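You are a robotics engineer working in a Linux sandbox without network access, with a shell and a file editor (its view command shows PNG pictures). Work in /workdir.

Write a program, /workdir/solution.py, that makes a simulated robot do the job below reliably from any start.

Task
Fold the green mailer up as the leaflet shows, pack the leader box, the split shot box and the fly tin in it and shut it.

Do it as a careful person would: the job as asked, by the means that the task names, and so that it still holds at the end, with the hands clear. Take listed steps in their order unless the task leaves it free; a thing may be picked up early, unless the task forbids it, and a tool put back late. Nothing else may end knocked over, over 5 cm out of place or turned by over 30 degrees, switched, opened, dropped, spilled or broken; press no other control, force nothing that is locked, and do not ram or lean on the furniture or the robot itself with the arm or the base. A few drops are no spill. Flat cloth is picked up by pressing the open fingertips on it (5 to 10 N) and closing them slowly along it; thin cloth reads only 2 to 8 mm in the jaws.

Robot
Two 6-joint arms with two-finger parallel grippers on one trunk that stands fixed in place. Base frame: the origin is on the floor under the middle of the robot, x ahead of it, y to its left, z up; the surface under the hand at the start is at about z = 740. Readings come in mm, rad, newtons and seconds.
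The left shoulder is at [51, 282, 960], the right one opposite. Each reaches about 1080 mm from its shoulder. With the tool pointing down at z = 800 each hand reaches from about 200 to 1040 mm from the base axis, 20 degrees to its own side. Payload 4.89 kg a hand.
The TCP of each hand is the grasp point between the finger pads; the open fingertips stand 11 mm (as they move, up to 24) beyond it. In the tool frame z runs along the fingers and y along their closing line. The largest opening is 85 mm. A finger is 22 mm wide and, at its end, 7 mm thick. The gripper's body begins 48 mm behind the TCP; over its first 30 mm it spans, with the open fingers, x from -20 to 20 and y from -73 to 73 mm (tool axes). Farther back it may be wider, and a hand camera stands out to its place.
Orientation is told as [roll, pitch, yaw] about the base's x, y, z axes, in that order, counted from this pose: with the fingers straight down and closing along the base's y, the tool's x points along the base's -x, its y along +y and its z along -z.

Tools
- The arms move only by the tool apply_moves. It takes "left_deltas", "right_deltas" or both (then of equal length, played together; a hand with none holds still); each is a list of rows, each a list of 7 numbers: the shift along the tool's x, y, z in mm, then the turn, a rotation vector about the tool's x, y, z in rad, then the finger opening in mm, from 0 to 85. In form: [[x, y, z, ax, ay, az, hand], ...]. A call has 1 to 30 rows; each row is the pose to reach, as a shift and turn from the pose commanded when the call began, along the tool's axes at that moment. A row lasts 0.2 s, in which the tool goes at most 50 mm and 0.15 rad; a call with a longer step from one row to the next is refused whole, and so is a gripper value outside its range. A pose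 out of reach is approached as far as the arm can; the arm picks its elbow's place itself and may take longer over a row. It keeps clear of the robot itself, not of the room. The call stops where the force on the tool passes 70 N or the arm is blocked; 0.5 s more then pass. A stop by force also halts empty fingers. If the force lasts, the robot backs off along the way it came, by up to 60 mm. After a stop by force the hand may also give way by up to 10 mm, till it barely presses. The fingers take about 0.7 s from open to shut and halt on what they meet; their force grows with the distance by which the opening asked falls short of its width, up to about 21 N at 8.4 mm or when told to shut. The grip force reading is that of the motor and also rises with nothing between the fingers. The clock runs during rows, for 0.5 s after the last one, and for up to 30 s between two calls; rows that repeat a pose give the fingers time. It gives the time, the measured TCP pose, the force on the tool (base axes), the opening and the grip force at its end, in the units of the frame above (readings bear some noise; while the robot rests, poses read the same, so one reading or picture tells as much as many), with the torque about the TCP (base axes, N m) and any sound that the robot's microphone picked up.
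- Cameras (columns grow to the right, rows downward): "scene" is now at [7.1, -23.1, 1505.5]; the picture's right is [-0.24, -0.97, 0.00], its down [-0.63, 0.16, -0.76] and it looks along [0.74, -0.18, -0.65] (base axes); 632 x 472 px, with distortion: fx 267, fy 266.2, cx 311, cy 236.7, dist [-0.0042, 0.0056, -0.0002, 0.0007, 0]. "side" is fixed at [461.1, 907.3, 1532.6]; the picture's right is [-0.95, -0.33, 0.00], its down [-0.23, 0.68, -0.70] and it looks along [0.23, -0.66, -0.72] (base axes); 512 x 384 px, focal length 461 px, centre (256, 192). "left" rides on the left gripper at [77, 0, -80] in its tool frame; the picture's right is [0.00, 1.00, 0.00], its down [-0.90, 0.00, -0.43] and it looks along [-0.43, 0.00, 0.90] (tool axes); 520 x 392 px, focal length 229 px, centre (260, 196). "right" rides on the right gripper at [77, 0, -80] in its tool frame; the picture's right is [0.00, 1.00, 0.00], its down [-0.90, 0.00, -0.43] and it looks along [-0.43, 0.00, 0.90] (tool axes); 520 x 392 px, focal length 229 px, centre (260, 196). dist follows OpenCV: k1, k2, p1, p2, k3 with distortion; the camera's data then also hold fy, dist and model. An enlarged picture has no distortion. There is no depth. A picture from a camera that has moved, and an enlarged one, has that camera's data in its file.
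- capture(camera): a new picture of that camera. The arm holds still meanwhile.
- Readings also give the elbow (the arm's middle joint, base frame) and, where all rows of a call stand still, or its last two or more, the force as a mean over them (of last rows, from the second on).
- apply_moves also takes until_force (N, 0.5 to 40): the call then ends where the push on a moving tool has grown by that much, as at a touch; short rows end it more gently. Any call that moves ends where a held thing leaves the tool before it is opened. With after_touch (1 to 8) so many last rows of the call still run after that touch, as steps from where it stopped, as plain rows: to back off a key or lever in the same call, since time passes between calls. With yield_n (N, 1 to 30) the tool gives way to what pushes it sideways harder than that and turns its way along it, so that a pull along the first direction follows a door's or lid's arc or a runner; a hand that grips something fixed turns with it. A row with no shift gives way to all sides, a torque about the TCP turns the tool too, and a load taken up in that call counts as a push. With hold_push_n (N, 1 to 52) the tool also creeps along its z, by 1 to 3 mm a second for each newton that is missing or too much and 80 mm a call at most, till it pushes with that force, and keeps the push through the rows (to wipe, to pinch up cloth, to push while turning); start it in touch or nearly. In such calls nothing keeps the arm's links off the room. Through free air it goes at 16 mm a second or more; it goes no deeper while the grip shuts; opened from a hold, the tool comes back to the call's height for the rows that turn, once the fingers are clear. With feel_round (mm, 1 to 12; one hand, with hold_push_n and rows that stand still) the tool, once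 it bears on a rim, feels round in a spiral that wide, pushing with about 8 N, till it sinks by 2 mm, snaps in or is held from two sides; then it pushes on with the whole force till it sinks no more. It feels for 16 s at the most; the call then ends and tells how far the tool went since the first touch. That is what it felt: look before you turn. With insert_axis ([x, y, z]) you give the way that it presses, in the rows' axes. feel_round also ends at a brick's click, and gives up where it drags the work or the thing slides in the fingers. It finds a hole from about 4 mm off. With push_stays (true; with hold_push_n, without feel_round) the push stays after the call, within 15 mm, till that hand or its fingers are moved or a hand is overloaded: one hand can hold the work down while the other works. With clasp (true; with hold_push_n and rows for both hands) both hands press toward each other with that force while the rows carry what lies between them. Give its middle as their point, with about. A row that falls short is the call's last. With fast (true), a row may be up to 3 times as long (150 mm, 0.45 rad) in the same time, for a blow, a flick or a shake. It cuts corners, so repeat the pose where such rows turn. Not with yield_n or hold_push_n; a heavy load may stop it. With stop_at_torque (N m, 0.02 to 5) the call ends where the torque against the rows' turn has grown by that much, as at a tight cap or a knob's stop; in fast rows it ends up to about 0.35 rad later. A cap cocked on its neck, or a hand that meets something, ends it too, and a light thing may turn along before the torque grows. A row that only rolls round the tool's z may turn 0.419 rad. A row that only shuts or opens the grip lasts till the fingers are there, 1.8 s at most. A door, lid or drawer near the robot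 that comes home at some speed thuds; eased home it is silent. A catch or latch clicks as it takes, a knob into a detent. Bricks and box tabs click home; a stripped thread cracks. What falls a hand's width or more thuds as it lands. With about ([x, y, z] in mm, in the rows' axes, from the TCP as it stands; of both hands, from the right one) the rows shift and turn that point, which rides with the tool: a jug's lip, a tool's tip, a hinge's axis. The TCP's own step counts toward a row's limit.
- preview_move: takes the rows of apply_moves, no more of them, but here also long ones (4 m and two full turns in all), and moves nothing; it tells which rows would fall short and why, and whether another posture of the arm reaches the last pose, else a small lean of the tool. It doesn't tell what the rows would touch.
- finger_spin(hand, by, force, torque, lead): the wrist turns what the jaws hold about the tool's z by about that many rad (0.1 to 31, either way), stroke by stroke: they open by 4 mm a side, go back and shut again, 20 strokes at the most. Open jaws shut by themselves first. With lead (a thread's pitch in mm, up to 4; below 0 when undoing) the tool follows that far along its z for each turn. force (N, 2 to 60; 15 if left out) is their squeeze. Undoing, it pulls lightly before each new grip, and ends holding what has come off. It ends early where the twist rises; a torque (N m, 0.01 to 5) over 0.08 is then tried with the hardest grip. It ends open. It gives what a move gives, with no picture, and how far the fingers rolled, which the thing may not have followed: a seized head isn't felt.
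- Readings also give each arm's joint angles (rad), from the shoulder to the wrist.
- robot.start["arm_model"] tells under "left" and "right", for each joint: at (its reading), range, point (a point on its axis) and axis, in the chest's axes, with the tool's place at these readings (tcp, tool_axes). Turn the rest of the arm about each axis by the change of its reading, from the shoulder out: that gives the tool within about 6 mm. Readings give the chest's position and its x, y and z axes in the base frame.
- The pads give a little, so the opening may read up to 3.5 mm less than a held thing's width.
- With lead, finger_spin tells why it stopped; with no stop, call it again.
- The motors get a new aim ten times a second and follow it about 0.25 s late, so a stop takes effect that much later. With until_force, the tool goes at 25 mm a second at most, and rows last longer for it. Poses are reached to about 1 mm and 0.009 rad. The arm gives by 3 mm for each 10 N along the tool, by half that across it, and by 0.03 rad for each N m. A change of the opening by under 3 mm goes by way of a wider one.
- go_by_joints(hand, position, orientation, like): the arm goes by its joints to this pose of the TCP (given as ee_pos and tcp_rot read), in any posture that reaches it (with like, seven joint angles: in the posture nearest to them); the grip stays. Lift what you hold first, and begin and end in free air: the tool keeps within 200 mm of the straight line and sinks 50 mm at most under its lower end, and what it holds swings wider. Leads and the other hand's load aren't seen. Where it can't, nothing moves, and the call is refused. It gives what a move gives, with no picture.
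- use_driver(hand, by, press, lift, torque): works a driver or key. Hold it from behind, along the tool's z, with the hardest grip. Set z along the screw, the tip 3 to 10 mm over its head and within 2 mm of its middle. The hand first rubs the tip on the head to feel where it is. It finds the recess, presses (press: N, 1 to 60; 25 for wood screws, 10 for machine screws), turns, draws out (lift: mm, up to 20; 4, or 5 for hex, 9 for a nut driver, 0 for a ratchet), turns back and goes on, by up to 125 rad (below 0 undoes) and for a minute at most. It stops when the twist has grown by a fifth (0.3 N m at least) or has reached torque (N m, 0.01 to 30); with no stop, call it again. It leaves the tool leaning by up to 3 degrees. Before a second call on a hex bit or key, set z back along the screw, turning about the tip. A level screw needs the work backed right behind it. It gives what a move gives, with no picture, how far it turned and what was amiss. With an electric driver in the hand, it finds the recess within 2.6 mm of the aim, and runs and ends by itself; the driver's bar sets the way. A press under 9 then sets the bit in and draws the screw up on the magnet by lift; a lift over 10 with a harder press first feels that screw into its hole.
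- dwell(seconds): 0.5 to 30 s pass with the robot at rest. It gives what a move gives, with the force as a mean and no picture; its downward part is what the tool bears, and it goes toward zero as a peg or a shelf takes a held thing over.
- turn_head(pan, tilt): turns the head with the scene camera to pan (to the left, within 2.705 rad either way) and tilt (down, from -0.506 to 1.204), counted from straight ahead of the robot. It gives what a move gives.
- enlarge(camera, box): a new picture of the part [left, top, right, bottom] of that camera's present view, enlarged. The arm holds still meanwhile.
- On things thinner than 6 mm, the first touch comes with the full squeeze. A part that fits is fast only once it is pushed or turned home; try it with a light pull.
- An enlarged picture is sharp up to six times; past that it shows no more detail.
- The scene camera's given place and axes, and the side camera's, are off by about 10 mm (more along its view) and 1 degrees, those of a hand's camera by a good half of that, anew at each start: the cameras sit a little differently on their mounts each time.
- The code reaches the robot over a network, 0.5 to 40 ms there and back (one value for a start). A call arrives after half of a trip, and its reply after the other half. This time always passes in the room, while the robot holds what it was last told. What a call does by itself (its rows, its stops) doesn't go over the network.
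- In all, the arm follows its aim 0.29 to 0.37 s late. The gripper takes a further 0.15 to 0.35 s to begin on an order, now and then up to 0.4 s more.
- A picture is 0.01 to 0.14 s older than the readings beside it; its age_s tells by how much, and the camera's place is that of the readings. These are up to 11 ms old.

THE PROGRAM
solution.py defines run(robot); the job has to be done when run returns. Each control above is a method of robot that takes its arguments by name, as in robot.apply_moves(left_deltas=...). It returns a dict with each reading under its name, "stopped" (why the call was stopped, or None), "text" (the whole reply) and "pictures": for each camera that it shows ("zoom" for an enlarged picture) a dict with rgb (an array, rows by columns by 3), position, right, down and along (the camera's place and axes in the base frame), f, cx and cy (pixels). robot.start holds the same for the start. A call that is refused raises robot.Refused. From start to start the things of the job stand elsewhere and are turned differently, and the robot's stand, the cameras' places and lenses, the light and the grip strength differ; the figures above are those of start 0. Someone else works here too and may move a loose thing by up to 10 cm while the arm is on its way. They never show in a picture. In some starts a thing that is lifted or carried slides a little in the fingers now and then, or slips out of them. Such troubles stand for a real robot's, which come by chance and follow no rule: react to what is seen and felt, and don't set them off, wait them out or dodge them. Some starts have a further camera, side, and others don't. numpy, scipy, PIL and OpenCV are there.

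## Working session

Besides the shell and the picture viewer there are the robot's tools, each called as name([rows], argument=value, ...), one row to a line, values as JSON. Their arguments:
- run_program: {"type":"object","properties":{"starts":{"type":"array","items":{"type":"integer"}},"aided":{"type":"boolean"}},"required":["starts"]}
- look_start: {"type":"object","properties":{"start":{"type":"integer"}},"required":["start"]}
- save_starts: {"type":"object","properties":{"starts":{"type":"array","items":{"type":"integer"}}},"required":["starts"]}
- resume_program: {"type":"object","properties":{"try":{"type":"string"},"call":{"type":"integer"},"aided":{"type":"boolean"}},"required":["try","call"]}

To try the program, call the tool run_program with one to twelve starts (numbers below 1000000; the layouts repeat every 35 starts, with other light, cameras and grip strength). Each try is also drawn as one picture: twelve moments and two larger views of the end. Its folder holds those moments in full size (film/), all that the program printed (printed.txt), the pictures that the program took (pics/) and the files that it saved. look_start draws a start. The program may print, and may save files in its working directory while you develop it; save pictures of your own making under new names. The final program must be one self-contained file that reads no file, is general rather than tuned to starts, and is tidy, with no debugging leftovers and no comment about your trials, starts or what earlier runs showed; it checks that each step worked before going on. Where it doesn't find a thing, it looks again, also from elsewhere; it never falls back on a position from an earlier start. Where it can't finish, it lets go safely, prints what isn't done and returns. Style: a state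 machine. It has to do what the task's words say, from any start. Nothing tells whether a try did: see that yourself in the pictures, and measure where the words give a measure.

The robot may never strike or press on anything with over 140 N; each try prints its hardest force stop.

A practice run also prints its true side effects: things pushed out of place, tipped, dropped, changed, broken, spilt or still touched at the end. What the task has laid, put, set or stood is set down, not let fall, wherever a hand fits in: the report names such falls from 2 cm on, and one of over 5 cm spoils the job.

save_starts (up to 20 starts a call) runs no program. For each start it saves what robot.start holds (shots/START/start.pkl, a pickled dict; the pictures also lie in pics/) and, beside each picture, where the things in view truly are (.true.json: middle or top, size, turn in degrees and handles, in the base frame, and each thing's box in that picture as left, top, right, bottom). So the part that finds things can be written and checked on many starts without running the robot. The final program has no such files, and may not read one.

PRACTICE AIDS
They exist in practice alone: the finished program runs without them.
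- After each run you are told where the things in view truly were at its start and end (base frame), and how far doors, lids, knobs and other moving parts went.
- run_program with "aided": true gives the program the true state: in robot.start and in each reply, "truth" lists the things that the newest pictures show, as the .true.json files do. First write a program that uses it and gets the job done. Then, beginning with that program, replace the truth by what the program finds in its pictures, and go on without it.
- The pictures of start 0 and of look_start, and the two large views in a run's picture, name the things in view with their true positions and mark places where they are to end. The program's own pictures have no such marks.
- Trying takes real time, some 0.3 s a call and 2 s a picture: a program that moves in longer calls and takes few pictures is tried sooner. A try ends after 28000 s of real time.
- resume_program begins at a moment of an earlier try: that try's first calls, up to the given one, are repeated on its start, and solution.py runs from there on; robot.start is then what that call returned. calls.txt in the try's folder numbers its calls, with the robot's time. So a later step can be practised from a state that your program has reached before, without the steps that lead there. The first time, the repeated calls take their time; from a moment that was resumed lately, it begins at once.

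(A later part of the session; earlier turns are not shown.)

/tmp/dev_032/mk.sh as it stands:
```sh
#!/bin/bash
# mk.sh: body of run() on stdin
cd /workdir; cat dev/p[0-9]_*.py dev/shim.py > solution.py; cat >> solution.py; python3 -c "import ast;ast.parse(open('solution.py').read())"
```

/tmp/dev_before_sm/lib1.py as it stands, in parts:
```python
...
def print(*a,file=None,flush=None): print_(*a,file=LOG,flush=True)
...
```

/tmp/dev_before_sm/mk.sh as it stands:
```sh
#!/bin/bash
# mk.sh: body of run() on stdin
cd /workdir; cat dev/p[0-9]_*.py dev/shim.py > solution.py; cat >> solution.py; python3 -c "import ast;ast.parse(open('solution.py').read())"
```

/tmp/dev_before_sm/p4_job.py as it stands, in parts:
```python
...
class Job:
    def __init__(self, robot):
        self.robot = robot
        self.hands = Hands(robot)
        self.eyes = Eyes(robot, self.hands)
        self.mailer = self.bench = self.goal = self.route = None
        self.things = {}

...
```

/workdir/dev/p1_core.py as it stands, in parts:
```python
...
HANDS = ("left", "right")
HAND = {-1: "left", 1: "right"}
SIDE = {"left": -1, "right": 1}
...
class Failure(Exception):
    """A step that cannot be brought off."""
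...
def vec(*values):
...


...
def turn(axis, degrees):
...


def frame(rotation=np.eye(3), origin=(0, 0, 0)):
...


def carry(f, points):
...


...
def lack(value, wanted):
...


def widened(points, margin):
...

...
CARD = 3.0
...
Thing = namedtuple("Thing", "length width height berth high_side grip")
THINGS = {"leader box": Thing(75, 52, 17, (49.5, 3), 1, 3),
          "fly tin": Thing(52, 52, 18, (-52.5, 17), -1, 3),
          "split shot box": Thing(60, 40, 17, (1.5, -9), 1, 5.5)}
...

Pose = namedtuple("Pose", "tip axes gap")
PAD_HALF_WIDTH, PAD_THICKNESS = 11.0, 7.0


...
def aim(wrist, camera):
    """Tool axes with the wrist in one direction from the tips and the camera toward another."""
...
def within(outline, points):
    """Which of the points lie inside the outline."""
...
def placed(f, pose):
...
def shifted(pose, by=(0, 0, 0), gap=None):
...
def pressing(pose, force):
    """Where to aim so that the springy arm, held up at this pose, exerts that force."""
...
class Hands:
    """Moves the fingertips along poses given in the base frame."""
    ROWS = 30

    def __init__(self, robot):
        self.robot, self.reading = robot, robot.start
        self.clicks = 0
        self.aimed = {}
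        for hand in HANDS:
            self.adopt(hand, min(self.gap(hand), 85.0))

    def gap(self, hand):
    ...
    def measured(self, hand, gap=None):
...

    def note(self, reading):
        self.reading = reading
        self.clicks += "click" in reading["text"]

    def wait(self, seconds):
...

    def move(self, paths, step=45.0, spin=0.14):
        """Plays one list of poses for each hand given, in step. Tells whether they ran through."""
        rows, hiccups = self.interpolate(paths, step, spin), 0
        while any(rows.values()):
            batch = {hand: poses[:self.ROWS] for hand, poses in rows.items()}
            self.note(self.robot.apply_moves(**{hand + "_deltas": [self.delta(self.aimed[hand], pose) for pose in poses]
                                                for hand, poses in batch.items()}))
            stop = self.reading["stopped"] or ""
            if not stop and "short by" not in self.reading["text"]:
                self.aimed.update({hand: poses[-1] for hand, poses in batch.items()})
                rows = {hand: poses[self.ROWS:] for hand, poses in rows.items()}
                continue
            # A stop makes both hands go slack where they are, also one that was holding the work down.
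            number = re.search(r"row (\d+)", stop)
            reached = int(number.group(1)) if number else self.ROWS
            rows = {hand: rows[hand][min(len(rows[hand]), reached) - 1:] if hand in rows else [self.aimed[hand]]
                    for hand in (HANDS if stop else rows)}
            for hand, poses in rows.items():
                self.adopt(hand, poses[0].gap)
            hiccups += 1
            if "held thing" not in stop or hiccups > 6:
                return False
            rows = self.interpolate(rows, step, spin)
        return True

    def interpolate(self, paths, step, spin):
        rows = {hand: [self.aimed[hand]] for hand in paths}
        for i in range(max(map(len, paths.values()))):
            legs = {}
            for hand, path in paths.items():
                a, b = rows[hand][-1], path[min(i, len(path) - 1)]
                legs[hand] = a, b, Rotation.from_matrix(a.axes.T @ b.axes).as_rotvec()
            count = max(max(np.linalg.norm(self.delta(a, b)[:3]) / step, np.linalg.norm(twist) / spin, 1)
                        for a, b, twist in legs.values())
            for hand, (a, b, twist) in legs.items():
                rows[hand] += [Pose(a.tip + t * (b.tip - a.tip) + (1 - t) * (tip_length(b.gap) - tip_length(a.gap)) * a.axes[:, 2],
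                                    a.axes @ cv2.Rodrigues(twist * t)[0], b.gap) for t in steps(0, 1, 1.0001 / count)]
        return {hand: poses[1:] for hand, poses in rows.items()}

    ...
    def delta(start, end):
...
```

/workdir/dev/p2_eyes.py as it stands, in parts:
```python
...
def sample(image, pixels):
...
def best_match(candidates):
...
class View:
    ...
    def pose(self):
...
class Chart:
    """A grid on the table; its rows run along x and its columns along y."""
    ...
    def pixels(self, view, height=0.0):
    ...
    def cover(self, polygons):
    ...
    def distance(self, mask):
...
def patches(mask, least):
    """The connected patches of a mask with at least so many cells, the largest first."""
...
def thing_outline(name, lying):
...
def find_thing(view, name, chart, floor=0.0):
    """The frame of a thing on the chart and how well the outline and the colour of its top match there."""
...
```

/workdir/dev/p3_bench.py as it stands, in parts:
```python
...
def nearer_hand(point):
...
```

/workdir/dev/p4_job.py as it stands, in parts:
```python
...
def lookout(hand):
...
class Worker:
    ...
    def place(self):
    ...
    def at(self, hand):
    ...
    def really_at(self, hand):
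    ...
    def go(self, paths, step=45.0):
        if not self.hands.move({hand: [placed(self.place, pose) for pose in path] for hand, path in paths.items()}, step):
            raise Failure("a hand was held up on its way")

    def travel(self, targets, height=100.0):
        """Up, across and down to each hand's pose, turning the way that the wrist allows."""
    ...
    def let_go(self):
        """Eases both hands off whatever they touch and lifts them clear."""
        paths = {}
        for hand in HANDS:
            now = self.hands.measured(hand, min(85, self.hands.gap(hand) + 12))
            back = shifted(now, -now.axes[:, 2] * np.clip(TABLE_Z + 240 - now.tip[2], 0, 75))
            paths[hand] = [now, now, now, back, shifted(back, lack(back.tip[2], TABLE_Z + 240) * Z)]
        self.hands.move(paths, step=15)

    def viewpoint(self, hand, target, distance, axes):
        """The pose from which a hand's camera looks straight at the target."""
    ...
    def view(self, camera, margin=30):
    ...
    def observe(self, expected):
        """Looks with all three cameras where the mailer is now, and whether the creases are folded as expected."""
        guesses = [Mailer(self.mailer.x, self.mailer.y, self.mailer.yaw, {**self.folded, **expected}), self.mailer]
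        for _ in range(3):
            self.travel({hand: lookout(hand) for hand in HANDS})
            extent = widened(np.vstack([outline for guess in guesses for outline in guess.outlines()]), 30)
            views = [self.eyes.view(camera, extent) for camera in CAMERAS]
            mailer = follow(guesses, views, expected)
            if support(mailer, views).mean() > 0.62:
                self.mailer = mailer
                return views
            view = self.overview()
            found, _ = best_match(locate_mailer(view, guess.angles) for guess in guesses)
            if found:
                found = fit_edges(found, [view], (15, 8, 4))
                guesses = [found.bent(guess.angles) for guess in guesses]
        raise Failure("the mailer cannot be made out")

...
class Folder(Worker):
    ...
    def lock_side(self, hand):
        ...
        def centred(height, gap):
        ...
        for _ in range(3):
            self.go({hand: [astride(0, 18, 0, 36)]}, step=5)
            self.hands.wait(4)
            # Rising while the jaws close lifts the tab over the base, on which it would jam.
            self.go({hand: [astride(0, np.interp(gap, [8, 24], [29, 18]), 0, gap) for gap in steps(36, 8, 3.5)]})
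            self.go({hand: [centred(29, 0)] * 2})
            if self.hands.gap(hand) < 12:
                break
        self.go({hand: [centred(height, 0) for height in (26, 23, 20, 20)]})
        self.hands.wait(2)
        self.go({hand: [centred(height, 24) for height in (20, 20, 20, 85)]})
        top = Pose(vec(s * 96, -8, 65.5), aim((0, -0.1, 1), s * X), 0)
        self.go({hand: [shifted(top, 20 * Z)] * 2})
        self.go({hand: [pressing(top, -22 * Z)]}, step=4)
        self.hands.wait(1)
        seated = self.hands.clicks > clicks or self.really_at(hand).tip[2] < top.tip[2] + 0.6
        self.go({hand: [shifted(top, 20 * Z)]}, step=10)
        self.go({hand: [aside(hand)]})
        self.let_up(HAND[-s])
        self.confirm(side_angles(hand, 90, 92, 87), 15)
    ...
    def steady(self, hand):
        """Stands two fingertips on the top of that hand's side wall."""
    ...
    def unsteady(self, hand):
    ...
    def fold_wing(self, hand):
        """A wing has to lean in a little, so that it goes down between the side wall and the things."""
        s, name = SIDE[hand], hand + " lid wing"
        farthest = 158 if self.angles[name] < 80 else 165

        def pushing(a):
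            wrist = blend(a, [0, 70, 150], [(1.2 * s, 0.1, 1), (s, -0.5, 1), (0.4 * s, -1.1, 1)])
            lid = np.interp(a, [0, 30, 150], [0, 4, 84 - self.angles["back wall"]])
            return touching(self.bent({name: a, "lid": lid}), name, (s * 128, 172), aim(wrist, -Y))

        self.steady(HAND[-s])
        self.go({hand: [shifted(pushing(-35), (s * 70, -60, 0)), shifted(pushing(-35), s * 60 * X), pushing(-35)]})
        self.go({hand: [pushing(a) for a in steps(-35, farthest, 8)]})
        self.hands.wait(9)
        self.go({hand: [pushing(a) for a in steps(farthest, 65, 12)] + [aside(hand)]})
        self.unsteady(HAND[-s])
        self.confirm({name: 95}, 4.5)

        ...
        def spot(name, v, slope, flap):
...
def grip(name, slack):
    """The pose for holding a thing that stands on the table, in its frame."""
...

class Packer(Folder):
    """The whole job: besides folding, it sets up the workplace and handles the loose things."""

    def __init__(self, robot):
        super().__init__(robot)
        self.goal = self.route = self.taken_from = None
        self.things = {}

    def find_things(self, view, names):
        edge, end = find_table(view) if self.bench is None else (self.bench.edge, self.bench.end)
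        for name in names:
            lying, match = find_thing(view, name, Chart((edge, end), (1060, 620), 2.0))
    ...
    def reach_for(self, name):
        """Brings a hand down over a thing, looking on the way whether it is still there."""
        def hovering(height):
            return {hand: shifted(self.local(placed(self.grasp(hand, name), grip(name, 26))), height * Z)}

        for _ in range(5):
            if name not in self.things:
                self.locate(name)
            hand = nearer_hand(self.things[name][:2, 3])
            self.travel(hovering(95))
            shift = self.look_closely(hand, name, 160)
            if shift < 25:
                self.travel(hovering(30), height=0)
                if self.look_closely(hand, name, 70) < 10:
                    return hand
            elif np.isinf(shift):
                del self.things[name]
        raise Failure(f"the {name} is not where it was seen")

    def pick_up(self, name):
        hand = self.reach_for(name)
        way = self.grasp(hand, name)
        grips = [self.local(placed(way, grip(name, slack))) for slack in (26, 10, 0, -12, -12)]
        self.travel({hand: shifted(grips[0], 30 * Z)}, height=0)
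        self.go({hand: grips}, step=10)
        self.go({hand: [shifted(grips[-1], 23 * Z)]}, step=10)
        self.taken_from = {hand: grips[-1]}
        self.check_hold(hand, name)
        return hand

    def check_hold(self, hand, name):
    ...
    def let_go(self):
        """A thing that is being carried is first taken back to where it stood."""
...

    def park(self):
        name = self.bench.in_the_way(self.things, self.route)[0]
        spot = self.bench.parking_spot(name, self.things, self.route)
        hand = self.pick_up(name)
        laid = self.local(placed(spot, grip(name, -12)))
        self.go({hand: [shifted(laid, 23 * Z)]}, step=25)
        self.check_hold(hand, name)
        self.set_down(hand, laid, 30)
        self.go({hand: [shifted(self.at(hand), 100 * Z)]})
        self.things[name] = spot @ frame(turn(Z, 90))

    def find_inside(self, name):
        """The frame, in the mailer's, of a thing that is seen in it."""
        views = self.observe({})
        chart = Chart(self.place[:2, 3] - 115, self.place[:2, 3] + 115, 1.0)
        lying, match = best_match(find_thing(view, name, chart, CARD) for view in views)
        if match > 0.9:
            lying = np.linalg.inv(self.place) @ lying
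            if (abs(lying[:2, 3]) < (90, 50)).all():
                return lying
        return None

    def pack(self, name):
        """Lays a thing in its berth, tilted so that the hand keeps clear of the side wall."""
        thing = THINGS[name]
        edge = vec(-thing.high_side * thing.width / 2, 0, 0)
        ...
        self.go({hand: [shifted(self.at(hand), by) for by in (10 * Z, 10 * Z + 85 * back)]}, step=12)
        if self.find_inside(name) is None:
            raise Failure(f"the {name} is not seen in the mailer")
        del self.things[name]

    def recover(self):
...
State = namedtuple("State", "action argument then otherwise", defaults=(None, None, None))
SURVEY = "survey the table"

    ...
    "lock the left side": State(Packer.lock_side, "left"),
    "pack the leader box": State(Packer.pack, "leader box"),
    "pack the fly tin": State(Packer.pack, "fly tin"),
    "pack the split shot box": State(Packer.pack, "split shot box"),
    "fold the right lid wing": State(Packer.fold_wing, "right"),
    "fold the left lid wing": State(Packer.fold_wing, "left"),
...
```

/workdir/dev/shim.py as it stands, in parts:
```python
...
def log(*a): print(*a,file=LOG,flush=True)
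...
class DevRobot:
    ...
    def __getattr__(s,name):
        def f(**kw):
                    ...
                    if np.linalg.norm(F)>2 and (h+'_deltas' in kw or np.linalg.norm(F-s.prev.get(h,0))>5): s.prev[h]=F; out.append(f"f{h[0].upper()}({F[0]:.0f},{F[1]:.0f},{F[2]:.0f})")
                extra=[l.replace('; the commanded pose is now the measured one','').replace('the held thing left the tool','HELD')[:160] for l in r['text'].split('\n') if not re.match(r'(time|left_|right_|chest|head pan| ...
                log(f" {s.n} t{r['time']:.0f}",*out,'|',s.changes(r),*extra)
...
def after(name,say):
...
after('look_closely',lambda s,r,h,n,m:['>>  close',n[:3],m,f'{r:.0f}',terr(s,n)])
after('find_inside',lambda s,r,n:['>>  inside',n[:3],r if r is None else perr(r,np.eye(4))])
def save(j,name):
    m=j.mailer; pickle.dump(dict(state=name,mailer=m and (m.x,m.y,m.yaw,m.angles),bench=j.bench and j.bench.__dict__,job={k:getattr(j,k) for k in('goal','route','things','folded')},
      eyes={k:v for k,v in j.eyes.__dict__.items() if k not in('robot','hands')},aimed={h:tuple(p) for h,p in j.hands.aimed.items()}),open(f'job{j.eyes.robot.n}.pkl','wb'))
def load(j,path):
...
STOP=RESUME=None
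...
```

```bash
cd /workdir && python3 - <<'E'
import pickle,glob
for s in (84,75):
  for f in sorted(glob.glob(f'runs/042_start{s}/v*.pkl')):
    d=pickle.load(open(f,'rb'))
    if d['camera']=='scene' and 'lock' in d['tag']:
        h=d['tag'].split()[2]
        print(s,f[-8:],d['n'],d['tag'],{k:v for k,v in d['ang'].items() if k.startswith(h) and 'wing' not in k})
E
for d in runs/042_* runs/041_*; do for h in right left; do echo -n "$(basename $d) $h: "; sed -n "/== lock the $h/,/>>/p" $d/log.txt | grep -E "g(8|9|10|11|12) |,6[4-9]\.[0-9]\)g0" | sed -E 's/^ [0-9]+ t[0-9]+ //; s/\|.*//' | tr '\n' ' ' | cut -c1-210; echo; done; done
```

```text
84 v042.pkl 195 lock the right side {'right inner wall': 86.1, 'right wall top': 93.2, 'right outer wall': 89.5, 'right back ear': 89.4, 'right front ear': 89.4}
84 v051.pkl 247 lock the left side {'left wall top': 69.6, 'left inner wall': 108.7, 'left outer wall': 89.8, 'left front ear': 89.5, 'left back ear': 89.5}
84 v054.pkl 252 lock the left side {'left wall top': 69.6, 'left inner wall': 108.7, 'left outer wall': 89.8, 'left front ear': 89.5, 'left back ear': 89.5}
84 v057.pkl 273 lock the left side {'left wall top': 69.5, 'left inner wall': 108.9, 'left outer wall': 89.8, 'left front ear': 89.5, 'left back ear': 89.7}
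84 v060.pkl 278 lock the left side {'left wall top': 69.5, 'left inner wall': 108.9, 'left outer wall': 89.8, 'left front ear': 89.5, 'left back ear': 89.7}
84 v063.pkl 299 lock the left side {'left wall top': 92.0, 'left inner wall': 87.3, 'left outer wall': 89.5, 'left front ear': 89.4, 'left back ear': 89.7}
75 v040.pkl 192 lock the right side {'right front ear': 89.4, 'right inner wall': 86.3, 'right wall top': 93.0, 'right back ear': 89.4, 'right outer wall': 89.5}
75 v049.pkl 244 lock the left side {'left front ear': 87.9, 'left outer wall': 52.3, 'left wall top': 51.0, 'left inner wall': 64.3, 'left back ear': 87.1}
75 v052.pkl 249 lock the left side {'left front ear': 87.9, 'left outer wall': 52.3, 'left wall top': 51.0, 'left inner wall': 64.3, 'left back ear': 87.1}
75 v055.pkl 270 lock the left side {'left front ear': 89.4, 'left outer wall': 89.5, 'left wall top': 91.7, 'left inner wall': 87.6, 'left back ear': 89.4}
042_start102 right: R(95,-1,25.5)g10 fR(2,3,-7)  R(95,-1,25.7)g9 fR(5,1,-6)  R(95,-0,25.7)g9 fR(4,-1,11)  R(95,-8,65.4)g0 fR(-1,-5,23)  

042_start102 left: L(-95,1,24.5)g9 fL(2,-0,-10)  L(-95,1,25.0)g9 fL(-3,-0,-8)  L(-95,1,24.4)g10 fL(-5,-1,9)  L(-93,-7,65.3)g0 fL(1,-6,23)  

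042_start37 right: R(95,-1,29.7)g10 fR(-2,1,-3)  R(95,-1,29.7)g10 fR(-0,2,-3)  fL(-3,-3,29) R(95,-1,29.6)g10 fR(4,-1,17)  R(94,-9,65.6)g0 fR(1,-4,21)  

042_start37 left: L(-95,1,24.0)g9 fL(2,-1,-9)  L(-95,1,24.9)g10 fL(-3,2,-7)  L(-95,1,24.7)g9 fL(-2,-1,11)  L(-95,-9,65.5)g0 fL(-0,-6,23) fR(1,-0,26)  

042_start73 right: R(95,-0,26.2)g9 fR(-3,1,-8)  fL(-2,-5,28) R(95,-0,26.7)g9 fR(-2,1,-8)  R(95,-0,26.7)g9 fR(2,-2,12)  R(95,-9,65.4)g0 fR(1,-7,23)  

042_start73 left: L(-95,-3,28.2)g10 fL(-3,0,-5)  L(-95,-3,28.7)g10 fL(-4,-1,-4)  L(-95,-3,28.6)g10 fL(-6,-6,15)  L(-94,-11,65.6)g0 fL(0,-6,19)  

042_start75 right: R(95,0,23.0)g9 fR(-4,3,-12)  R(95,-0,25.0)g9 fR(3,1,-11)  R(95,0,22.2)g9 fR(3,-1,3)  fL(-1,-4,28) R(95,-9,65.4)g0 fR(-0,-3,22)  

042_start75 left: L(-95,-1,25.5)g10 fL(3,-1,-11)  L(-95,-1,26.4)g10 fL(2,-2,-12)  L(-95,-1,22.7)g10 fL(-3,0,-0)  L(-96,-10,67.7)g0 fL(-4,-7,26)  L(-95,2,25.7)g10 fL(-0,1,-12)  L(-95,2,26.0)g10 fL(-3,2,-11) fR(5,-3,32)  L(-95,2,2

042_start77 right: R(95,0,24.0)g10 fR(-4,1,-10)  R(95,0,25.4)g9 fR(3,1,-10)  fL(-2,-3,27) R(95,0,22.2)g9 fR(5,-2,3)  R(94,-9,65.5)g0 fR(-1,-4,23)  

042_start77 left: L(-95,-1,24.6)g10 fL(1,-1,-11)  L(-95,-0,25.6)g10 fL(2,-0,-11)  L(-95,-1,22.3)g9 fL(-1,-1,3)  L(-94,-9,65.3)g0 fL(-0,-5,23)  

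042_start79 right: R(95,-1,28.0)g9 fR(1,1,-9)  R(95,-1,28.2)g9 fR(4,-0,-5)  R(95,-2,28.1)g9 fR(4,-8,12)  R(94,-9,65.7)g0 fR(1,-5,20)  

042_start79 left: L(-95,-1,24.2)g10 fL(2,-1,-7)  L(-95,-1,25.0)g10 fL(-0,-0,-7)  L(-95,-1,24.7)g10 fL(-3,-2,11)  L(-95,-9,65.4)g0 fL(-2,-8,28) fR(1,-1,22)  

042_start80 right: R(95,-2,28.6)g10 fR(3,2,-5)  R(95,-3,28.8)g10 fR(6,1,-5)  R(95,-3,28.8)g10 fR(5,-3,18)  R(93,-11,65.5)g0 fR(0,-6,22)  

042_start80 left: L(-95,-0,25.4)g9 fL(4,1,-5)  L(-95,-0,25.7)g9 fL(-0,-1,-2)  L(-95,-0,25.7)g9 fL(-2,-1,16)  L(-96,-8,65.4)g0 fL(0,-8,30)  

042_start84 right: R(95,-4,25.4)g9 fR(-3,2,-12)  fL(-1,-8,35) R(95,-4,25.5)g9 fR(3,3,-11)  R(95,-4,23.4)g9 fR(3,3,1)  fL(0,-5,31) R(95,-11,65.6)g0 fR(-1,-7,20)  

042_start84 left: L(-95,2,23.5)g9 fL(2,4,-12)  L(-95,2,23.5)g9 fL(1,2,-12)  L(-95,1,22.0)g9 fL(-4,-0,3)  L(-95,-6,67.7)g0 fL(-4,-8,28)  L(-95,-0,23.7)g9 fL(-0,2,-9)  L(-95,-0,25.8)g9 fL(-4,1,-12) fR(4,-6,32)  L(-95,-0,23.4)g9 fL

042_start87 right: R(95,-0,25.3)g9 fR(0,0,-7)  R(95,-1,26.0)g9 fR(3,1,-6)  R(95,-0,26.0)g9 fR(5,-1,14)  fL(-5,-4,30) R(95,-8,65.3)g0 fR(2,-3,26)  

042_start87 left: L(-95,1,30.0)g9 fL(3,-0,-3)  L(-95,1,30.0)g9 fL(-2,1,-0)  L(-95,1,29.9)g10 fL(-5,-2,18) fR(3,-3,31)  L(-95,-8,65.3)g0 fL(-2,-7,22)  

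042_start89 right: fL(-0,1,5) R(95,-1,28.6)g10 fR(1,-1,2)  L(-35,2,3.6)g0 fL(-4,-6,29) R(95,-1,28.7)g9 fR(2,5,2)  R(95,-0,28.7)g9 fR(2,4,2)  R(95,-0,27.1)g10 fR(3,1,14)  R(95,-10,65.6)g0 fR(0,-5,24)  

042_start89 left: L(-95,-1,24.1)g9 fL(1,3,-9)  L(-95,-1,25.3)g9 fL(0,1,-10)  L(-95,-1,23.3)g9 fL(-5,-3,2)  L(-94,-10,65.7)g0 fL(-0,-2,21)  

041_start37 right: 
041_start37 left: 
041_start48 right: R(95,0,24.6)g9 fR(1,-0,-10)  R(95,1,25.6)g9 fR(4,0,-10)  R(95,1,23.0)g9 fR(4,-2,3)  R(93,-8,65.3)g0 fR(-0,-9,29)  

041_start48 left: L(-95,0,25.6)g9 fL(3,-1,-11)  L(-95,-1,26.2)g9 fL(1,0,-11)  L(-95,-1,25.5)g9 fL(-1,1,9)  L(-94,-9,65.4)g0 fL(-3,-4,24)  

041_start53 right: R(95,-4,28.4)g9 fR(-1,1,-4)  R(95,-4,28.4)g9 fR(3,1,-1)  R(95,-4,28.3)g9 fR(4,-3,16)  fL(-2,-2,30) R(93,-12,65.5)g0 fR(0,-4,23)  

041_start53 left: L(-95,-3,25.3)g10 fL(6,1,-11)  L(-95,-3,25.3)g10 fL(5,0,-12)  L(-95,-3,24.2)g10 fL(-1,-5,3)  L(-96,-10,65.6)g0 fL(-0,-5,18)  

041_start65 right: R(95,-0,23.3)g10 fR(-2,1,-13)  fL(-6,-4,36) R(95,-1,23.9)g10 fR(3,1,-12)  R(95,-1,20.1)g9 fR(5,1,-4)  fL(-4,-1,30) R(93,-9,65.5)g0 fR(1,-7,25)  

041_start65 left: L(-95,-2,24.5)g10 fL(1,-0,-11)  L(-95,-2,25.2)g10 fL(-2,-2,-11)  L(-95,-2,21.5)g10 fL(-4,1,-4)  L(-96,-10,65.7)g0 fL(1,-1,21)  

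041_start70 right: R(95,-1,25.8)g9 fR(3,-0,-7)  R(95,-1,26.7)g9 fR(5,-2,-5)  R(95,-1,26.6)g9 fR(6,-5,12)  R(93,-8,65.5)g0 fR(1,-4,20)  

041_start70 left: L(-95,-3,25.9)g9 fL(-0,-1,-9)  L(-95,-2,27.2)g10 fL(-3,-1,-9)  L(-95,-3,26.8)g10 fL(-8,-4,10)  L(-94,-11,65.8)g0 fL(2,-4,20)  

041_start81 right: R(95,-1,29.1)g10  R(95,-1,29.1)g10 fR(3,2,-1)  R(95,-1,29.1)g10 fR(3,-5,17)  fL(-3,-2,31) R(95,-10,65.4)g0 fR(-0,-9,24)  

041_start81 left: L(-95,-2,28.1)g9 fL(3,-0,-4)  L(-95,-2,28.2)g9 fL(-0,1,-2)  L(-95,-2,28.1)g9 fL(-2,-1,14)  L(-94,-10,65.3)g0 fL(-1,-7,25)  
```

```bash
cd /workdir
python3 - <<'E'
import re
p='dev/p1_core.py'; s=open(p).read()
s=s.replace('''"fly tin": Thing(52, 52, 18, (-52.5, 17), -1, 3)''','''"fly tin": Thing(52, 52, 18, (-51.5, 19), -1, 3)''')
s=s.replace('''        self.clicks = 0
        self.aimed = {}
''','''        self.clicks = 0
        self.aimed = {}
        self.load = None
''')
s=s.replace('''Pose = namedtuple("Pose", "tip axes gap")
''','''Pose = namedtuple("Pose", "tip axes gap")
Load = namedtuple("Load", "hand name taken_from")
''')
s=s.replace('''    def note(self, reading):
''','''    def lost_load(self):
        return self.load is not None and abs(self.gap(self.load.hand) + 1 - THINGS[self.load.name].width) > 5

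    def note(self, reading):
''')
s=s.replace('''    def move(self, paths, step=45.0, spin=0.14):
        """Plays one list of poses for each hand given, in step. Tells whether they ran through."""
        rows, hiccups = self.interpolate(paths, step, spin), 0
        while any(rows.values()):
            batch = {hand: poses[:self.ROWS] for hand, poses in rows.items()}
            self.note(self.robot.apply_moves(**{hand + "_deltas": [self.delta(self.aimed[hand], pose) for pose in poses]
                                                for hand, poses in batch.items()}))
''','''    def move(self, paths, step=45.0, **limits):
        """Plays one list of poses for each hand given, in step. Tells whether they ran through."""
        rows, hiccups = self.interpolate(paths, step), 0
        while any(rows.values()):
            batch = {hand: poses[:self.ROWS] for hand, poses in rows.items()}
            deltas = {hand + "_deltas": [self.delta(self.aimed[hand], pose) for pose in poses] for hand, poses in batch.items()}
            self.note(self.robot.apply_moves(**deltas, **limits))
''')
s=s.replace('''            if "held thing" not in stop or hiccups > 6:
                return False
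            rows = self.interpolate(rows, step, spin)''','''            if "held thing" not in stop or self.lost_load() or hiccups > 6:
                return False
            rows = self.interpolate(rows, step)''')
s=s.replace("def interpolate(self, paths, step, spin):","def interpolate(self, paths, step):").replace("np.linalg.norm(twist) / spin, 1)","np.linalg.norm(twist) / self.SPIN, 1)").replace("    ROWS = 30\n","    ROWS, SPIN = 30, 0.14\n")
open(p,'w').write(s)

p='dev/p4_job.py'; s=open(p).read()
s=s.replace('''        if not self.hands.move({hand: [placed(self.place, pose) for pose in path] for hand, path in paths.items()}, step):
            raise Failure("a hand was held up on its way")
''','''        through = self.hands.move({hand: [placed(self.place, pose) for pose in path] for hand, path in paths.items()}, step)
        if self.hands.lost_load():
            raise Failure(f"the {self.hands.load.name} is not in the fingers")
        if not through:
            raise Failure("a hand was held up on its way")

    def lower(self, hand, pose):
        """Toward a pose, till the hand or its load meets something."""
        self.hands.move({hand: [placed(self.place, pose)]}, 3, until_force=5)
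''')
s=s.replace('''        """Eases both hands off whatever they touch and lifts them clear."""
        paths = {}
        for hand in HANDS:
            now = self.hands.measured(hand, min(85, self.hands.gap(hand) + 12))
''','''        """Takes a load back to where it stood, eases both hands off whatever they touch and lifts them clear."""
        if self.hands.load and not self.hands.lost_load():
            with suppress(Failure):
                self.travel({self.hands.load.hand: self.hands.load.taken_from})
        self.hands.load, paths = None, {}
        for hand in HANDS:
            gap = self.hands.gap(hand)
            now = self.hands.measured(hand, min(85, gap + 12) if gap > 1.5 else 0)
''')
s=s.replace('''        self.go({hand: [centred(height, 0) for height in (26, 23, 20, 20)]})
        self.hands.wait(2)
        self.go({hand: [centred(height, 24) for height in (20, 20, 20, 85)]})
''','''        low = self.really_at(hand).tip[2] - 11
        self.go({hand: [centred(low, 0)] * 2}, step=3)
        self.hands.wait(2)
        self.go({hand: [centred(height, 24) for height in (low, low, low, 85)]})
''')
s=s.replace("self.goal = self.route = self.taken_from = None","self.goal = self.route = None")
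a=s.index('''        self.go({hand: [shifted(grips[-1], 23 * Z)]}, step=10)'''); b=s.index("    def park(self):")
s=s[:a]+'''        self.hands.load = Load(hand, name, grips[-1])
        self.go({hand: [shifted(grips[-1], 23 * Z)]}, step=10)
        return hand

    def set_down(self, hand, pose, opening):
        self.go({hand: [shifted(pose, 20 * Z)]}, step=10)
        self.lower(hand, pose)
        self.hands.load = None
        self.go({hand: [shifted(self.at(hand), gap=pose.gap + opening)] * 3})

    def drag(self, hand, spot, by):
        """Presses a fingertip on a thing that cannot be grasped where it lies, and draws it along."""
        axes = aim((0, -0.15 - np.clip(spot[1], -20, 20) / 200, 1), -Y)
        self.travel({hand: Pose(vec(*spot, 85), axes, 0)})
        self.lower(hand, Pose(vec(*spot, 10), axes, 0))
        touch = pressing(shifted(self.really_at(hand), gap=0), -6 * Z)
        self.go({hand: [touch, shifted(touch, (*by, 0))]}, step=4)
        self.go({hand: [shifted(self.really_at(hand), 90 * Z, 0)]}, step=15)

'''+s[b:]
s=s.replace('''        self.check_hold(hand, name)
''','')
open(p,'w').write(s)
E
cat > dev/x1.py <<'E'
RESUME='/workdir/runs/042_start80/job247.pkl'; STOP='pack the leader box'
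def laid_pose(name):
    thing = THINGS[name]
    edge = vec(-thing.high_side * thing.width / 2, 0, 0)
    tilt = turn(Y, -17 * thing.high_side)
    return placed(frame(tilt, vec(*thing.berth, CARD + 0.5) + edge - tilt @ edge), grip(name, -12))
def drop(j,name,at):
    hand=j.pick_up(name); l=laid_pose(name)
    j.travel({hand: Pose(vec(SIDE[hand] * 250, -40, 100), l.axes, l.gap)}, height=25)
    j.travel({hand: Pose(vec(*at), l.axes, l.gap)}); j.hands.load=None
    j.go({hand:[Pose(vec(*at), l.axes, l.gap+30)]*5})
def top(j,hand,n):
    j.travel({hand:j.viewpoint(hand,vec(0,0,20),260,aim((0,-0.45,1),Y) if 0 else aim((0,0.3,1),-Y)),HAND[-SIDE[hand]]:lookout(HAND[-SIDE[hand]])},height=220)
    v=j.eyes.view(hand,widened((0,0,20),170)); cv2.imwrite(f'top{n}.png',v.picture['rgb'][...,::-1])
def PRE(j):
    R=j.eyes.robot
    drop(j,'leader box',(28,-5,103)); j.observe({}); top(j,'right',1)
    p=carry(np.linalg.inv(R.pl),R.th['leader box'][:3,3])[:2]
    j.travel({'right':lookout('right')},height=220)
    j.steady('left'); j.drag('right',p,vec(49.5,3)-p); j.unsteady('left'); j.observe({})
    drop(j,'split shot box',(110,-15,103)); j.observe({})
    try: drop(j,'fly tin',(-85,-5,103))
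    except Failure as e: log(e); j.let_go()
    j.observe({}); top(j,'right',2)
E
dev/mk.sh < dev/x1.py; grep -n "taken_from\|check_hold" dev/p*.py; sed -n 245,252p runs/042_start80/calls.txt | cut -c1-100
```

```text
dev/p1_core.py:136:Load = namedtuple("Load", "hand name taken_from")
dev/p4_job.py:88:                self.travel({self.hands.load.hand: self.hands.load.taken_from})
245 578.0 s enlarge
246 578.1 s enlarge
247 578.1 s enlarge
248 582.7 s apply_moves
249 582.7 s enlarge
250 587.1 s apply_moves
251 587.1 s enlarge
252 589.8 s apply_moves
```

resume_program(try="042_start80", call=247, aided=true)

```text
start 80: the program ran to its end; ended at 674 s after 62 calls; force stops 0; side effects: order leaders was dropped, not set down; order shot was dropped, not set down; order flies was dropped, not set down; leader box was let fall 9 cm into its place; split shot box was let fall 9 cm into its place; fly tin was let fall 9 cm into its place; picture: runs/043_start80/film.png
truly, at the start (base frame, mm): green mailer middle [653.0, -237.0, 741.0], turned -43.0 degrees; leader box middle [485.0, -360.0, 748.0], turned 27.0 degrees; green mailer inside top [656.0, -234.0, 743.0], turned -43.0 degrees; split shot box middle [600.0, -468.0, 748.0], turned 31.0 degrees; fly tin middle [537.0, 67.0, 749.0], turned 178.0 degrees; green mailer left lid wing middle [683.0, -41.0, 741.0], turned to 0.0 degrees (shut 90.0, open 0.0); green mailer left back ear middle [621.0, -97.0, 741.0], turned to 0.0 degrees (shut 90.0, open 0.0); green mailer lid middle [764.0, -115.0, 741.0], turned to -0.0 degrees (shut 90.0, open 0.0); green mailer left wall top middle [531.0, -125.0, 741.0], turned to -0.0 degrees (shut 90.0, open 0.0); green mailer left inner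 wall middle [506.0, -102.0, 741.0], turned to -0.0 degrees (shut 90.0, open 0.0); green mailer left outer wall middle [557.0, -149.0, 741.0], turned to -0.0 degrees (shut 90.0, open 0.0); green mailer tuck flap middle [817.0, -58.0, 741.0], turned to -0.0 degrees (shut 90.0, open 0.0); green mailer back wall middle [709.0, -175.0, 741.0], turned to -0.0 degrees (shut 90.0, open 0.0); green mailer left front ear middle [511.0, -217.0, 741.0], turned to -0.0 degrees (shut 90.0, open 0.0); green mailer right lid wing middle [845.0, -190.0, 741.0], turned to 0.0 degrees (shut 90.0, open 0.0); green mailer right back ear middle [795.0, -256.0, 741.0], turned to 0.0 degrees (shut 90.0, open 0.0)
truly, at the end (base frame, mm): green mailer middle [563.0, -4.0, 741.0], turned -88.0 degrees; leader box middle [566.0, -44.0, 751.0], turned 5.0 degrees; green mailer inside top [567.0, -3.0, 743.0], turned -88.0 degrees; split shot box middle [552.0, -153.0, 748.0], turned 8.0 degrees; fly tin middle [560.0, 42.0, 752.0], turned -171.0 degrees; green mailer tuck flap middle [630.0, -2.0, 932.0], turned to -0.0 degrees (shut 90.0, open 0.0); green mailer lid middle [624.0, -2.0, 854.0], turned to 1.0 degrees (shut 90.0, open 0.0); green mailer right lid wing middle [627.0, -112.0, 854.0], turned to 0.0 degrees (shut 90.0, open 0.0); green mailer left lid wing middle [621.0, 108.0, 854.0], turned to 1.2 degrees (shut 90.0, open 0.0); green mailer right wall top middle [566.0, -99.0, 804.0], turned to 93.1 degrees (shut 90.0, open 0.0); green mailer left wall top middle [560.0, 92.0, 804.0], turned to 92.9 degrees (shut 90.0, open 0.0); green mailer back wall middle [617.0, -2.0, 773.0], turned to 84.6 degrees (shut 90.0, open 0.0); green mailer front wall middle [509.0, -5.0, 773.0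], turned to 84.6 degrees (shut 90.0, open 0.0); green mailer right inner wall middle [566.0, -95.0, 773.0], turned to 86.2 degrees (shut 90.0, open 0.0); green mailer left inner wall middle [560.0, 88.0, 774.0], turned to 86.5 degrees (shut 90.0, open 0.0); green mailer right back ear middle [597.0, -98.0, 774.0], turned to 89.4 degrees (shut 90.0, open 0.0)
truly, parts that move: green mailer left lid wing turns from 90 (shut) to 0 (open) degrees: 0 at the start, 0 to 8.7 on the way, 1.2 at the end; green mailer left back ear turns from 90 (shut) to 0 (open) degrees: 0 at the start, -10.6 to 150.4 on the way, 89.4 at the end; green mailer lid turns from 90 (shut) to 0 (open) degrees: -0 at the start, -0 to 1.5 on the way, 1 at the end; green mailer left wall top turns from 90 (shut) to 0 (open) degrees: -0 at the start, -3.5 to 93.1 on the way, 92.9 at the end; green mailer left inner wall turns from 90 (shut) to 0 (open) degrees: -0 at the start, -0.2 to 105.8 on the way, 86.5 at the end; green mailer left outer wall turns from 90 (shut) to 0 (open) degrees: -0 at the start, -0.1 to 92.3 on the way, 89.5 at the end; green mailer tuck flap turns from 90 (shut) to 0 (open) degrees: -0 at the start, -0 to -0 on the way, -0 at the end; green mailer back wall turns from 90 (shut) to 0 (open) degrees: -0 at the start, -0 to 146.4 on the way, 84.6 at the end
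```

```bash
cd /workdir; d=$(ls -d runs/043*); cat $d/log.txt | cut -c1-170 | grep -v "g85 | *$"
```

```text
 1 capture | M=(562,-2,-88,0) fly=(537,341,749,-171,0) lea=(485,-360,748,27,0) lfe=89 liw=86 low=90 lwt=93 rfe=89 riw=86 row=90 rwt=93 spl=(600,-468,748,31,0)
 251 t581 R(355,-94,103.8)g78 | F=85 lbe=89
>>  close lea 160 1 [ 0.5  0.9 -1. ]
 253 t585 R(354,-93,38.1)g78 | 
>>  close lea 70 0 [ 0.5  0.9 -1. ]
 255 t588 R(354,-93,38.2)g78 | 
 256 t590 R(355,-93,9.4)g51 | lea=(484,-359,751,26,0)
 257 t591 R(356,-92,32.3)g51 | lea=(484,-360,774,26,0)
 258 t593 R(248,-41,103.9)g51 | lea=(532,-251,845,2,17) rbe=89
 259 t595 R(29,-5,106.2)g51 | B=85 lea=(29,-2,108,2,17)
 260 t597 R(29,-5,104.2)g70 | lea=(32,-2,11,5,0)
>>  saw 0.92 [562.  -2. -88.] [-0.5  0.4 -0.1] F=85 B=84 low=88 lwt=92 liw=87 lfe=91 lbe=89 row=89 rwt=92 riw=87 rfe=91 rbe=89
 268 t610 L(-103,-15,72.7)g50 | 
 269 t611 L(-102,-15,63.3)g55 fL(-2,-4,32) | 
 270 t614 R(31,-3,87.2)g0 | 
 271 t620 fL(-1,-1,4) R(31,-3,21.5)g0 |  stopped in row 25 (right hand): the force on the tool changed by as much as was asked; the commanded pose now lies on the row's l
 272 t622 R(47,1,21.3)g0 fR(-4,-1,7) | M=(563,-4,-88,0) lea=(39,2,11,5,0)
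 273 t624 R(49,3,111.3)g0 | 
 274 t625 L(-102,-15,73.4)g49 | 
 275 t626 L(-143,-35,104.4)g49 | 
>>  saw 0.92 [564.  -3. -88.] [-0.6  0.5 -0.2]
 280 t632 R(464,17,102.8)g66 | 
>>  close spl 160 6 [ 5.5  1.4 -1. ]
 282 t636 R(464,24,37.9)g66 | 
>>  close spl 70 5 [ 0.5  0.9 -1. ]
 284 t639 R(467,20,38.0)g66 | 
 285 t641 R(467,20,8.9)g40 | spl=(600,-469,751,31,1)
 286 t643 R(466,20,32.3)g40 | spl=(600,-468,774,31,1)
 287 t645 R(247,-40,101.0)g40 | spl=(532,-252,843,2,17)
 288 t647 R(110,-14,104.1)g40 | spl=(109,-12,106,2,17)
 289 t649 R(111,-13,102.9)g58 | spl=(552,-153,748,8,180)
>>  saw 0.92 [563.  -3. -88.] [-0.8  0.4 -0.2]
 294 t655 L(-352,-23,100.3)g78 | 
>>  close fly 160 9 [-5.3 -1.2 -0. ]
 296 t657 L(-346,-15,34.6)g78 | 
>>  close fly 70 5 [ 0.  0. -0.]
 298 t658 L(-343,-20,35.0)g78 | 
 299 t660 L(-344,-21,7.7)g52 | fly=(536,341,753,-171,0)
 300 t662 L(-344,-21,30.3)g52 | fly=(535,341,775,-171,0)
 301 t664 L(-251,-40,101.1)g52 | fly=(519,244,846,171,17)
 302 t666 L(-84,-6,103.8)g52 | fly=(-83,-1,109,171,17) lea=(41,2,11,5,0)
 303 t667 L(-85,-5,102.6)g70 | fly=(-46,-2,12,-171,180)
>>  saw 0.93 [563.  -3. -88.] [-0.6  0.5 -0.2]
== pack the leader box call 309
```

```bash
cd /workdir && ls runs/043_start80 | tr '\n' ' '; python3 - <<'E'
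import pickle,glob,cv2,numpy as np
fs=sorted(glob.glob('runs/043_start80/v*.pkl'))[-4:]
ims=[]
for f in fs:
    d=pickle.load(open(f,'rb')); im=cv2.imdecode(d['pic']['png'],1)[...,::-1]; print(d['camera'],im.shape)
    c=np.zeros((420,560,3),np.uint8); k=min(560/im.shape[1],420/im.shape[0]); im=cv2.resize(im,None,fx=k,fy=k); c[:im.shape[0],:im.shape[1]]=im[:420,:560]; ims.append(c)
cv2.imwrite('my/a.png',np.vstack([np.hstack(ims[:2]),np.hstack(ims[2:])]))
E
```

```text
calls.txt film film.png job309.pkl log.txt pics printed.txt solution.py top1.png top2.png v001.pkl v002.pkl v003.pkl v004.pkl v005.pkl v006.pkl v007.pkl v008.pkl v009.pkl v010.pkl v011.pkl v012.pkl v013.pkl v014.pkl v015.pkl v016.pkl v017.pkl v018.pkl v019.pkl v020.pkl scene (472, 632, 3)
left (392, 520, 3)
right (392, 520, 3)
right (392, 520, 3)
```

View /workdir/my/a.png

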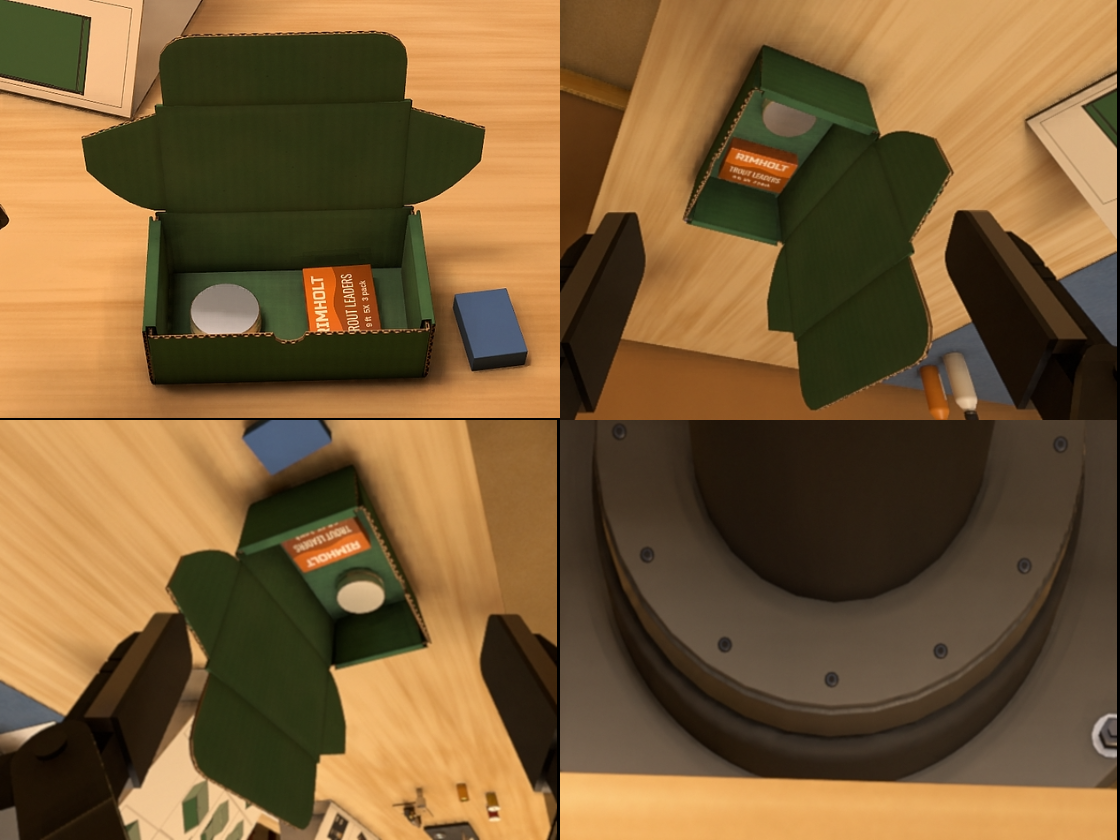

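```bash
cd /workdir && python3 - <<'E'
p='dev/p4_job.py'; s=open(p).read()
s=s.replace('''        self.things = {}

    def find_things''','''        self.things = {}
        self.taken, self.packed = [], set()
        self.astray, self.nudges = None, Counter()

    def find_things''')
s=s.replace('''

class Packer(Folder):''','''

def intrusion(points):
    """How far, along u and v, points in the mailer have to move to be out of the way of the wings and the flap."""
    return lack(points[:, :2].min(axis=0), (-80.5, -43)) - lack((80.5, 99), points[:, :2].max(axis=0))


class Packer(Folder):''')
a=s.index("    def find_inside(self, name):"); b=s.index("    def pack(self, name):")
s=s[:a]+'''    def look_inside(self):
        """Points, in the mailer's frame, of each thing seen in it: its outline, or a patch if it does not lie flat."""
        self.observe({})
        self.travel({"right": Pose(vec(0, 70, 245), aim(Z, -Y), 85)})
        floor = carry(self.place, [(-88, -48, 20), (88, -48, 20), (88, 48, 20), (-88, 48, 20)])
        view = self.eyes.view("right", widened(floor, 20))
        chart = Chart(self.place[:2, 3] - 115, self.place[:2, 3] + 115, 1.0)
        unknown, seen = chart.cover([floor]) & (sample(view.green, chart.pixels(view, 20)) < 0.4), {}
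        for name in self.taken:
            lying, match = best_match(find_thing(view, name, chart, CARD + under) for under in (0, 17))
            if match > 0.9 and within(floor[:, :2], lying[None, :2, 3])[0]:
                seen[name] = thing_outline(name, lying)
                unknown &= chart.distance(chart.cover([seen[name]])) > 6
        for name, patch in zip([name for name in self.taken[::-1] if name not in seen], patches(unknown, 500)):
            seen[name] = chart.points(20)[patch]
        return {name: carry(np.linalg.inv(self.place), points) for name, points in seen.items()}

    def check_packing(self):
        """Names the state that has to come next, unless all things lie in the mailer as they should."""
        seen = self.look_inside()
        self.packed |= set(seen)
        for name, points in seen.items():
            if intrusion(points).any() and self.nudges[name] < 4:
                self.nudges[name] += 1
                self.astray = points
                return "nudge a packed thing"
        return next(("pack the " + name for name in THINGS if name not in self.packed), None)

    def nudge(self):
        spot, needed = np.clip(self.astray[:, :2].mean(axis=0), (-60, -18), (60, 18)), intrusion(self.astray)
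        s = np.sign(spot[0])
        self.steady(HAND[-s])
        self.drag(HAND[s], spot, needed + 6 * np.sign(needed))
        self.unsteady(HAND[-s])

'''+s[b:]
s=s.replace('''        hand = self.pick_up(name)
        self.travel({hand: Pose(vec(SIDE[hand] * 250''','''        if name not in self.taken:
            self.taken.append(name)
        hand = self.pick_up(name)
        self.travel({hand: Pose(vec(SIDE[hand] * 250''')
s=s.replace('''        if self.find_inside(name) is None:
            raise Failure(f"the {name} is not seen in the mailer")
        del self.things[name]
''','')
s=s.replace('''        self.hands.load = Load(hand, name, grips[-1])
''','''        self.hands.load = Load(hand, name, grips[-1])
        del self.things[name]
''')
s=s.replace('''            hand = nearer_hand(self.things[name][:2, 3])
            self.travel(hovering(95))
''','''            hand = nearer_hand(self.things[name][:2, 3])
            spot = carry(np.linalg.inv(self.place), self.things[name][:3, 3])[:2]
            if self.folded and (abs(spot) < (180, 130)).all():
                del self.things[name]
                self.drag(hand, spot, vec(SIDE[hand] * 230 - spot[0], 0))
                continue
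            self.travel(hovering(95))
''')
s=s.replace('''    "pack the leader box": State(Packer.pack, "leader box"),
    "pack the fly tin": State(Packer.pack, "fly tin"),
    "pack the split shot box": State(Packer.pack, "split shot box"),
''','''    **{"pack the " + name: State(Packer.pack, name, then=CHECK_PACKING, otherwise=CHECK_PACKING) for name in THINGS},
    "nudge a packed thing": State(Packer.nudge, then=CHECK_PACKING, otherwise=CHECK_PACKING),
    CHECK_PACKING: State(Packer.check_packing),
''')
s=s.replace('SURVEY = "survey the table"','SURVEY, CHECK_PACKING = "survey the table", "check the packing"')
s=s.replace('''        self.steady(HAND[-s])
        self.drag(HAND[s]''','''        self.travel({hand: lookout(hand) for hand in HANDS})
        self.steady(HAND[-s])
        self.drag(HAND[s]''') if 0 else s
s=s.replace('''        view = self.eyes.view("right", widened(floor, 20))
''','''        view = self.eyes.view("right", widened(floor, 20))
        self.travel({"right": lookout("right")})
''')
open(p,'w').write(s)
p='dev/shim.py'; s=open(p).read()
a=s.index("after('find_inside'"); b=s.index("def save(")
s=s[:a]+"after('look_inside',lambda s,r:['>>  inside',*[f\"{n[:3]}{'' if len(p)==24 else '~'}{p[:,:2].mean(0).round()}\"+(str(intrusion(p)) if intrusion(p).any() else '') for n,p in r.items()]])\n"+s[b:]
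s=s.replace("('goal','route','things','folded')","('goal','route','things','folded','taken','packed','astray','nudges')")
s=s.replace("[:160] for l in","[:90] for l in")
open(p,'w').write(s)
E
cat > dev/x2.py <<'E'
RESUME='/workdir/runs/042_start80/job247.pkl'; STOP='fold the right lid wing'
E
dev/mk.sh < dev/x2.py
```

```text
(no output)
```

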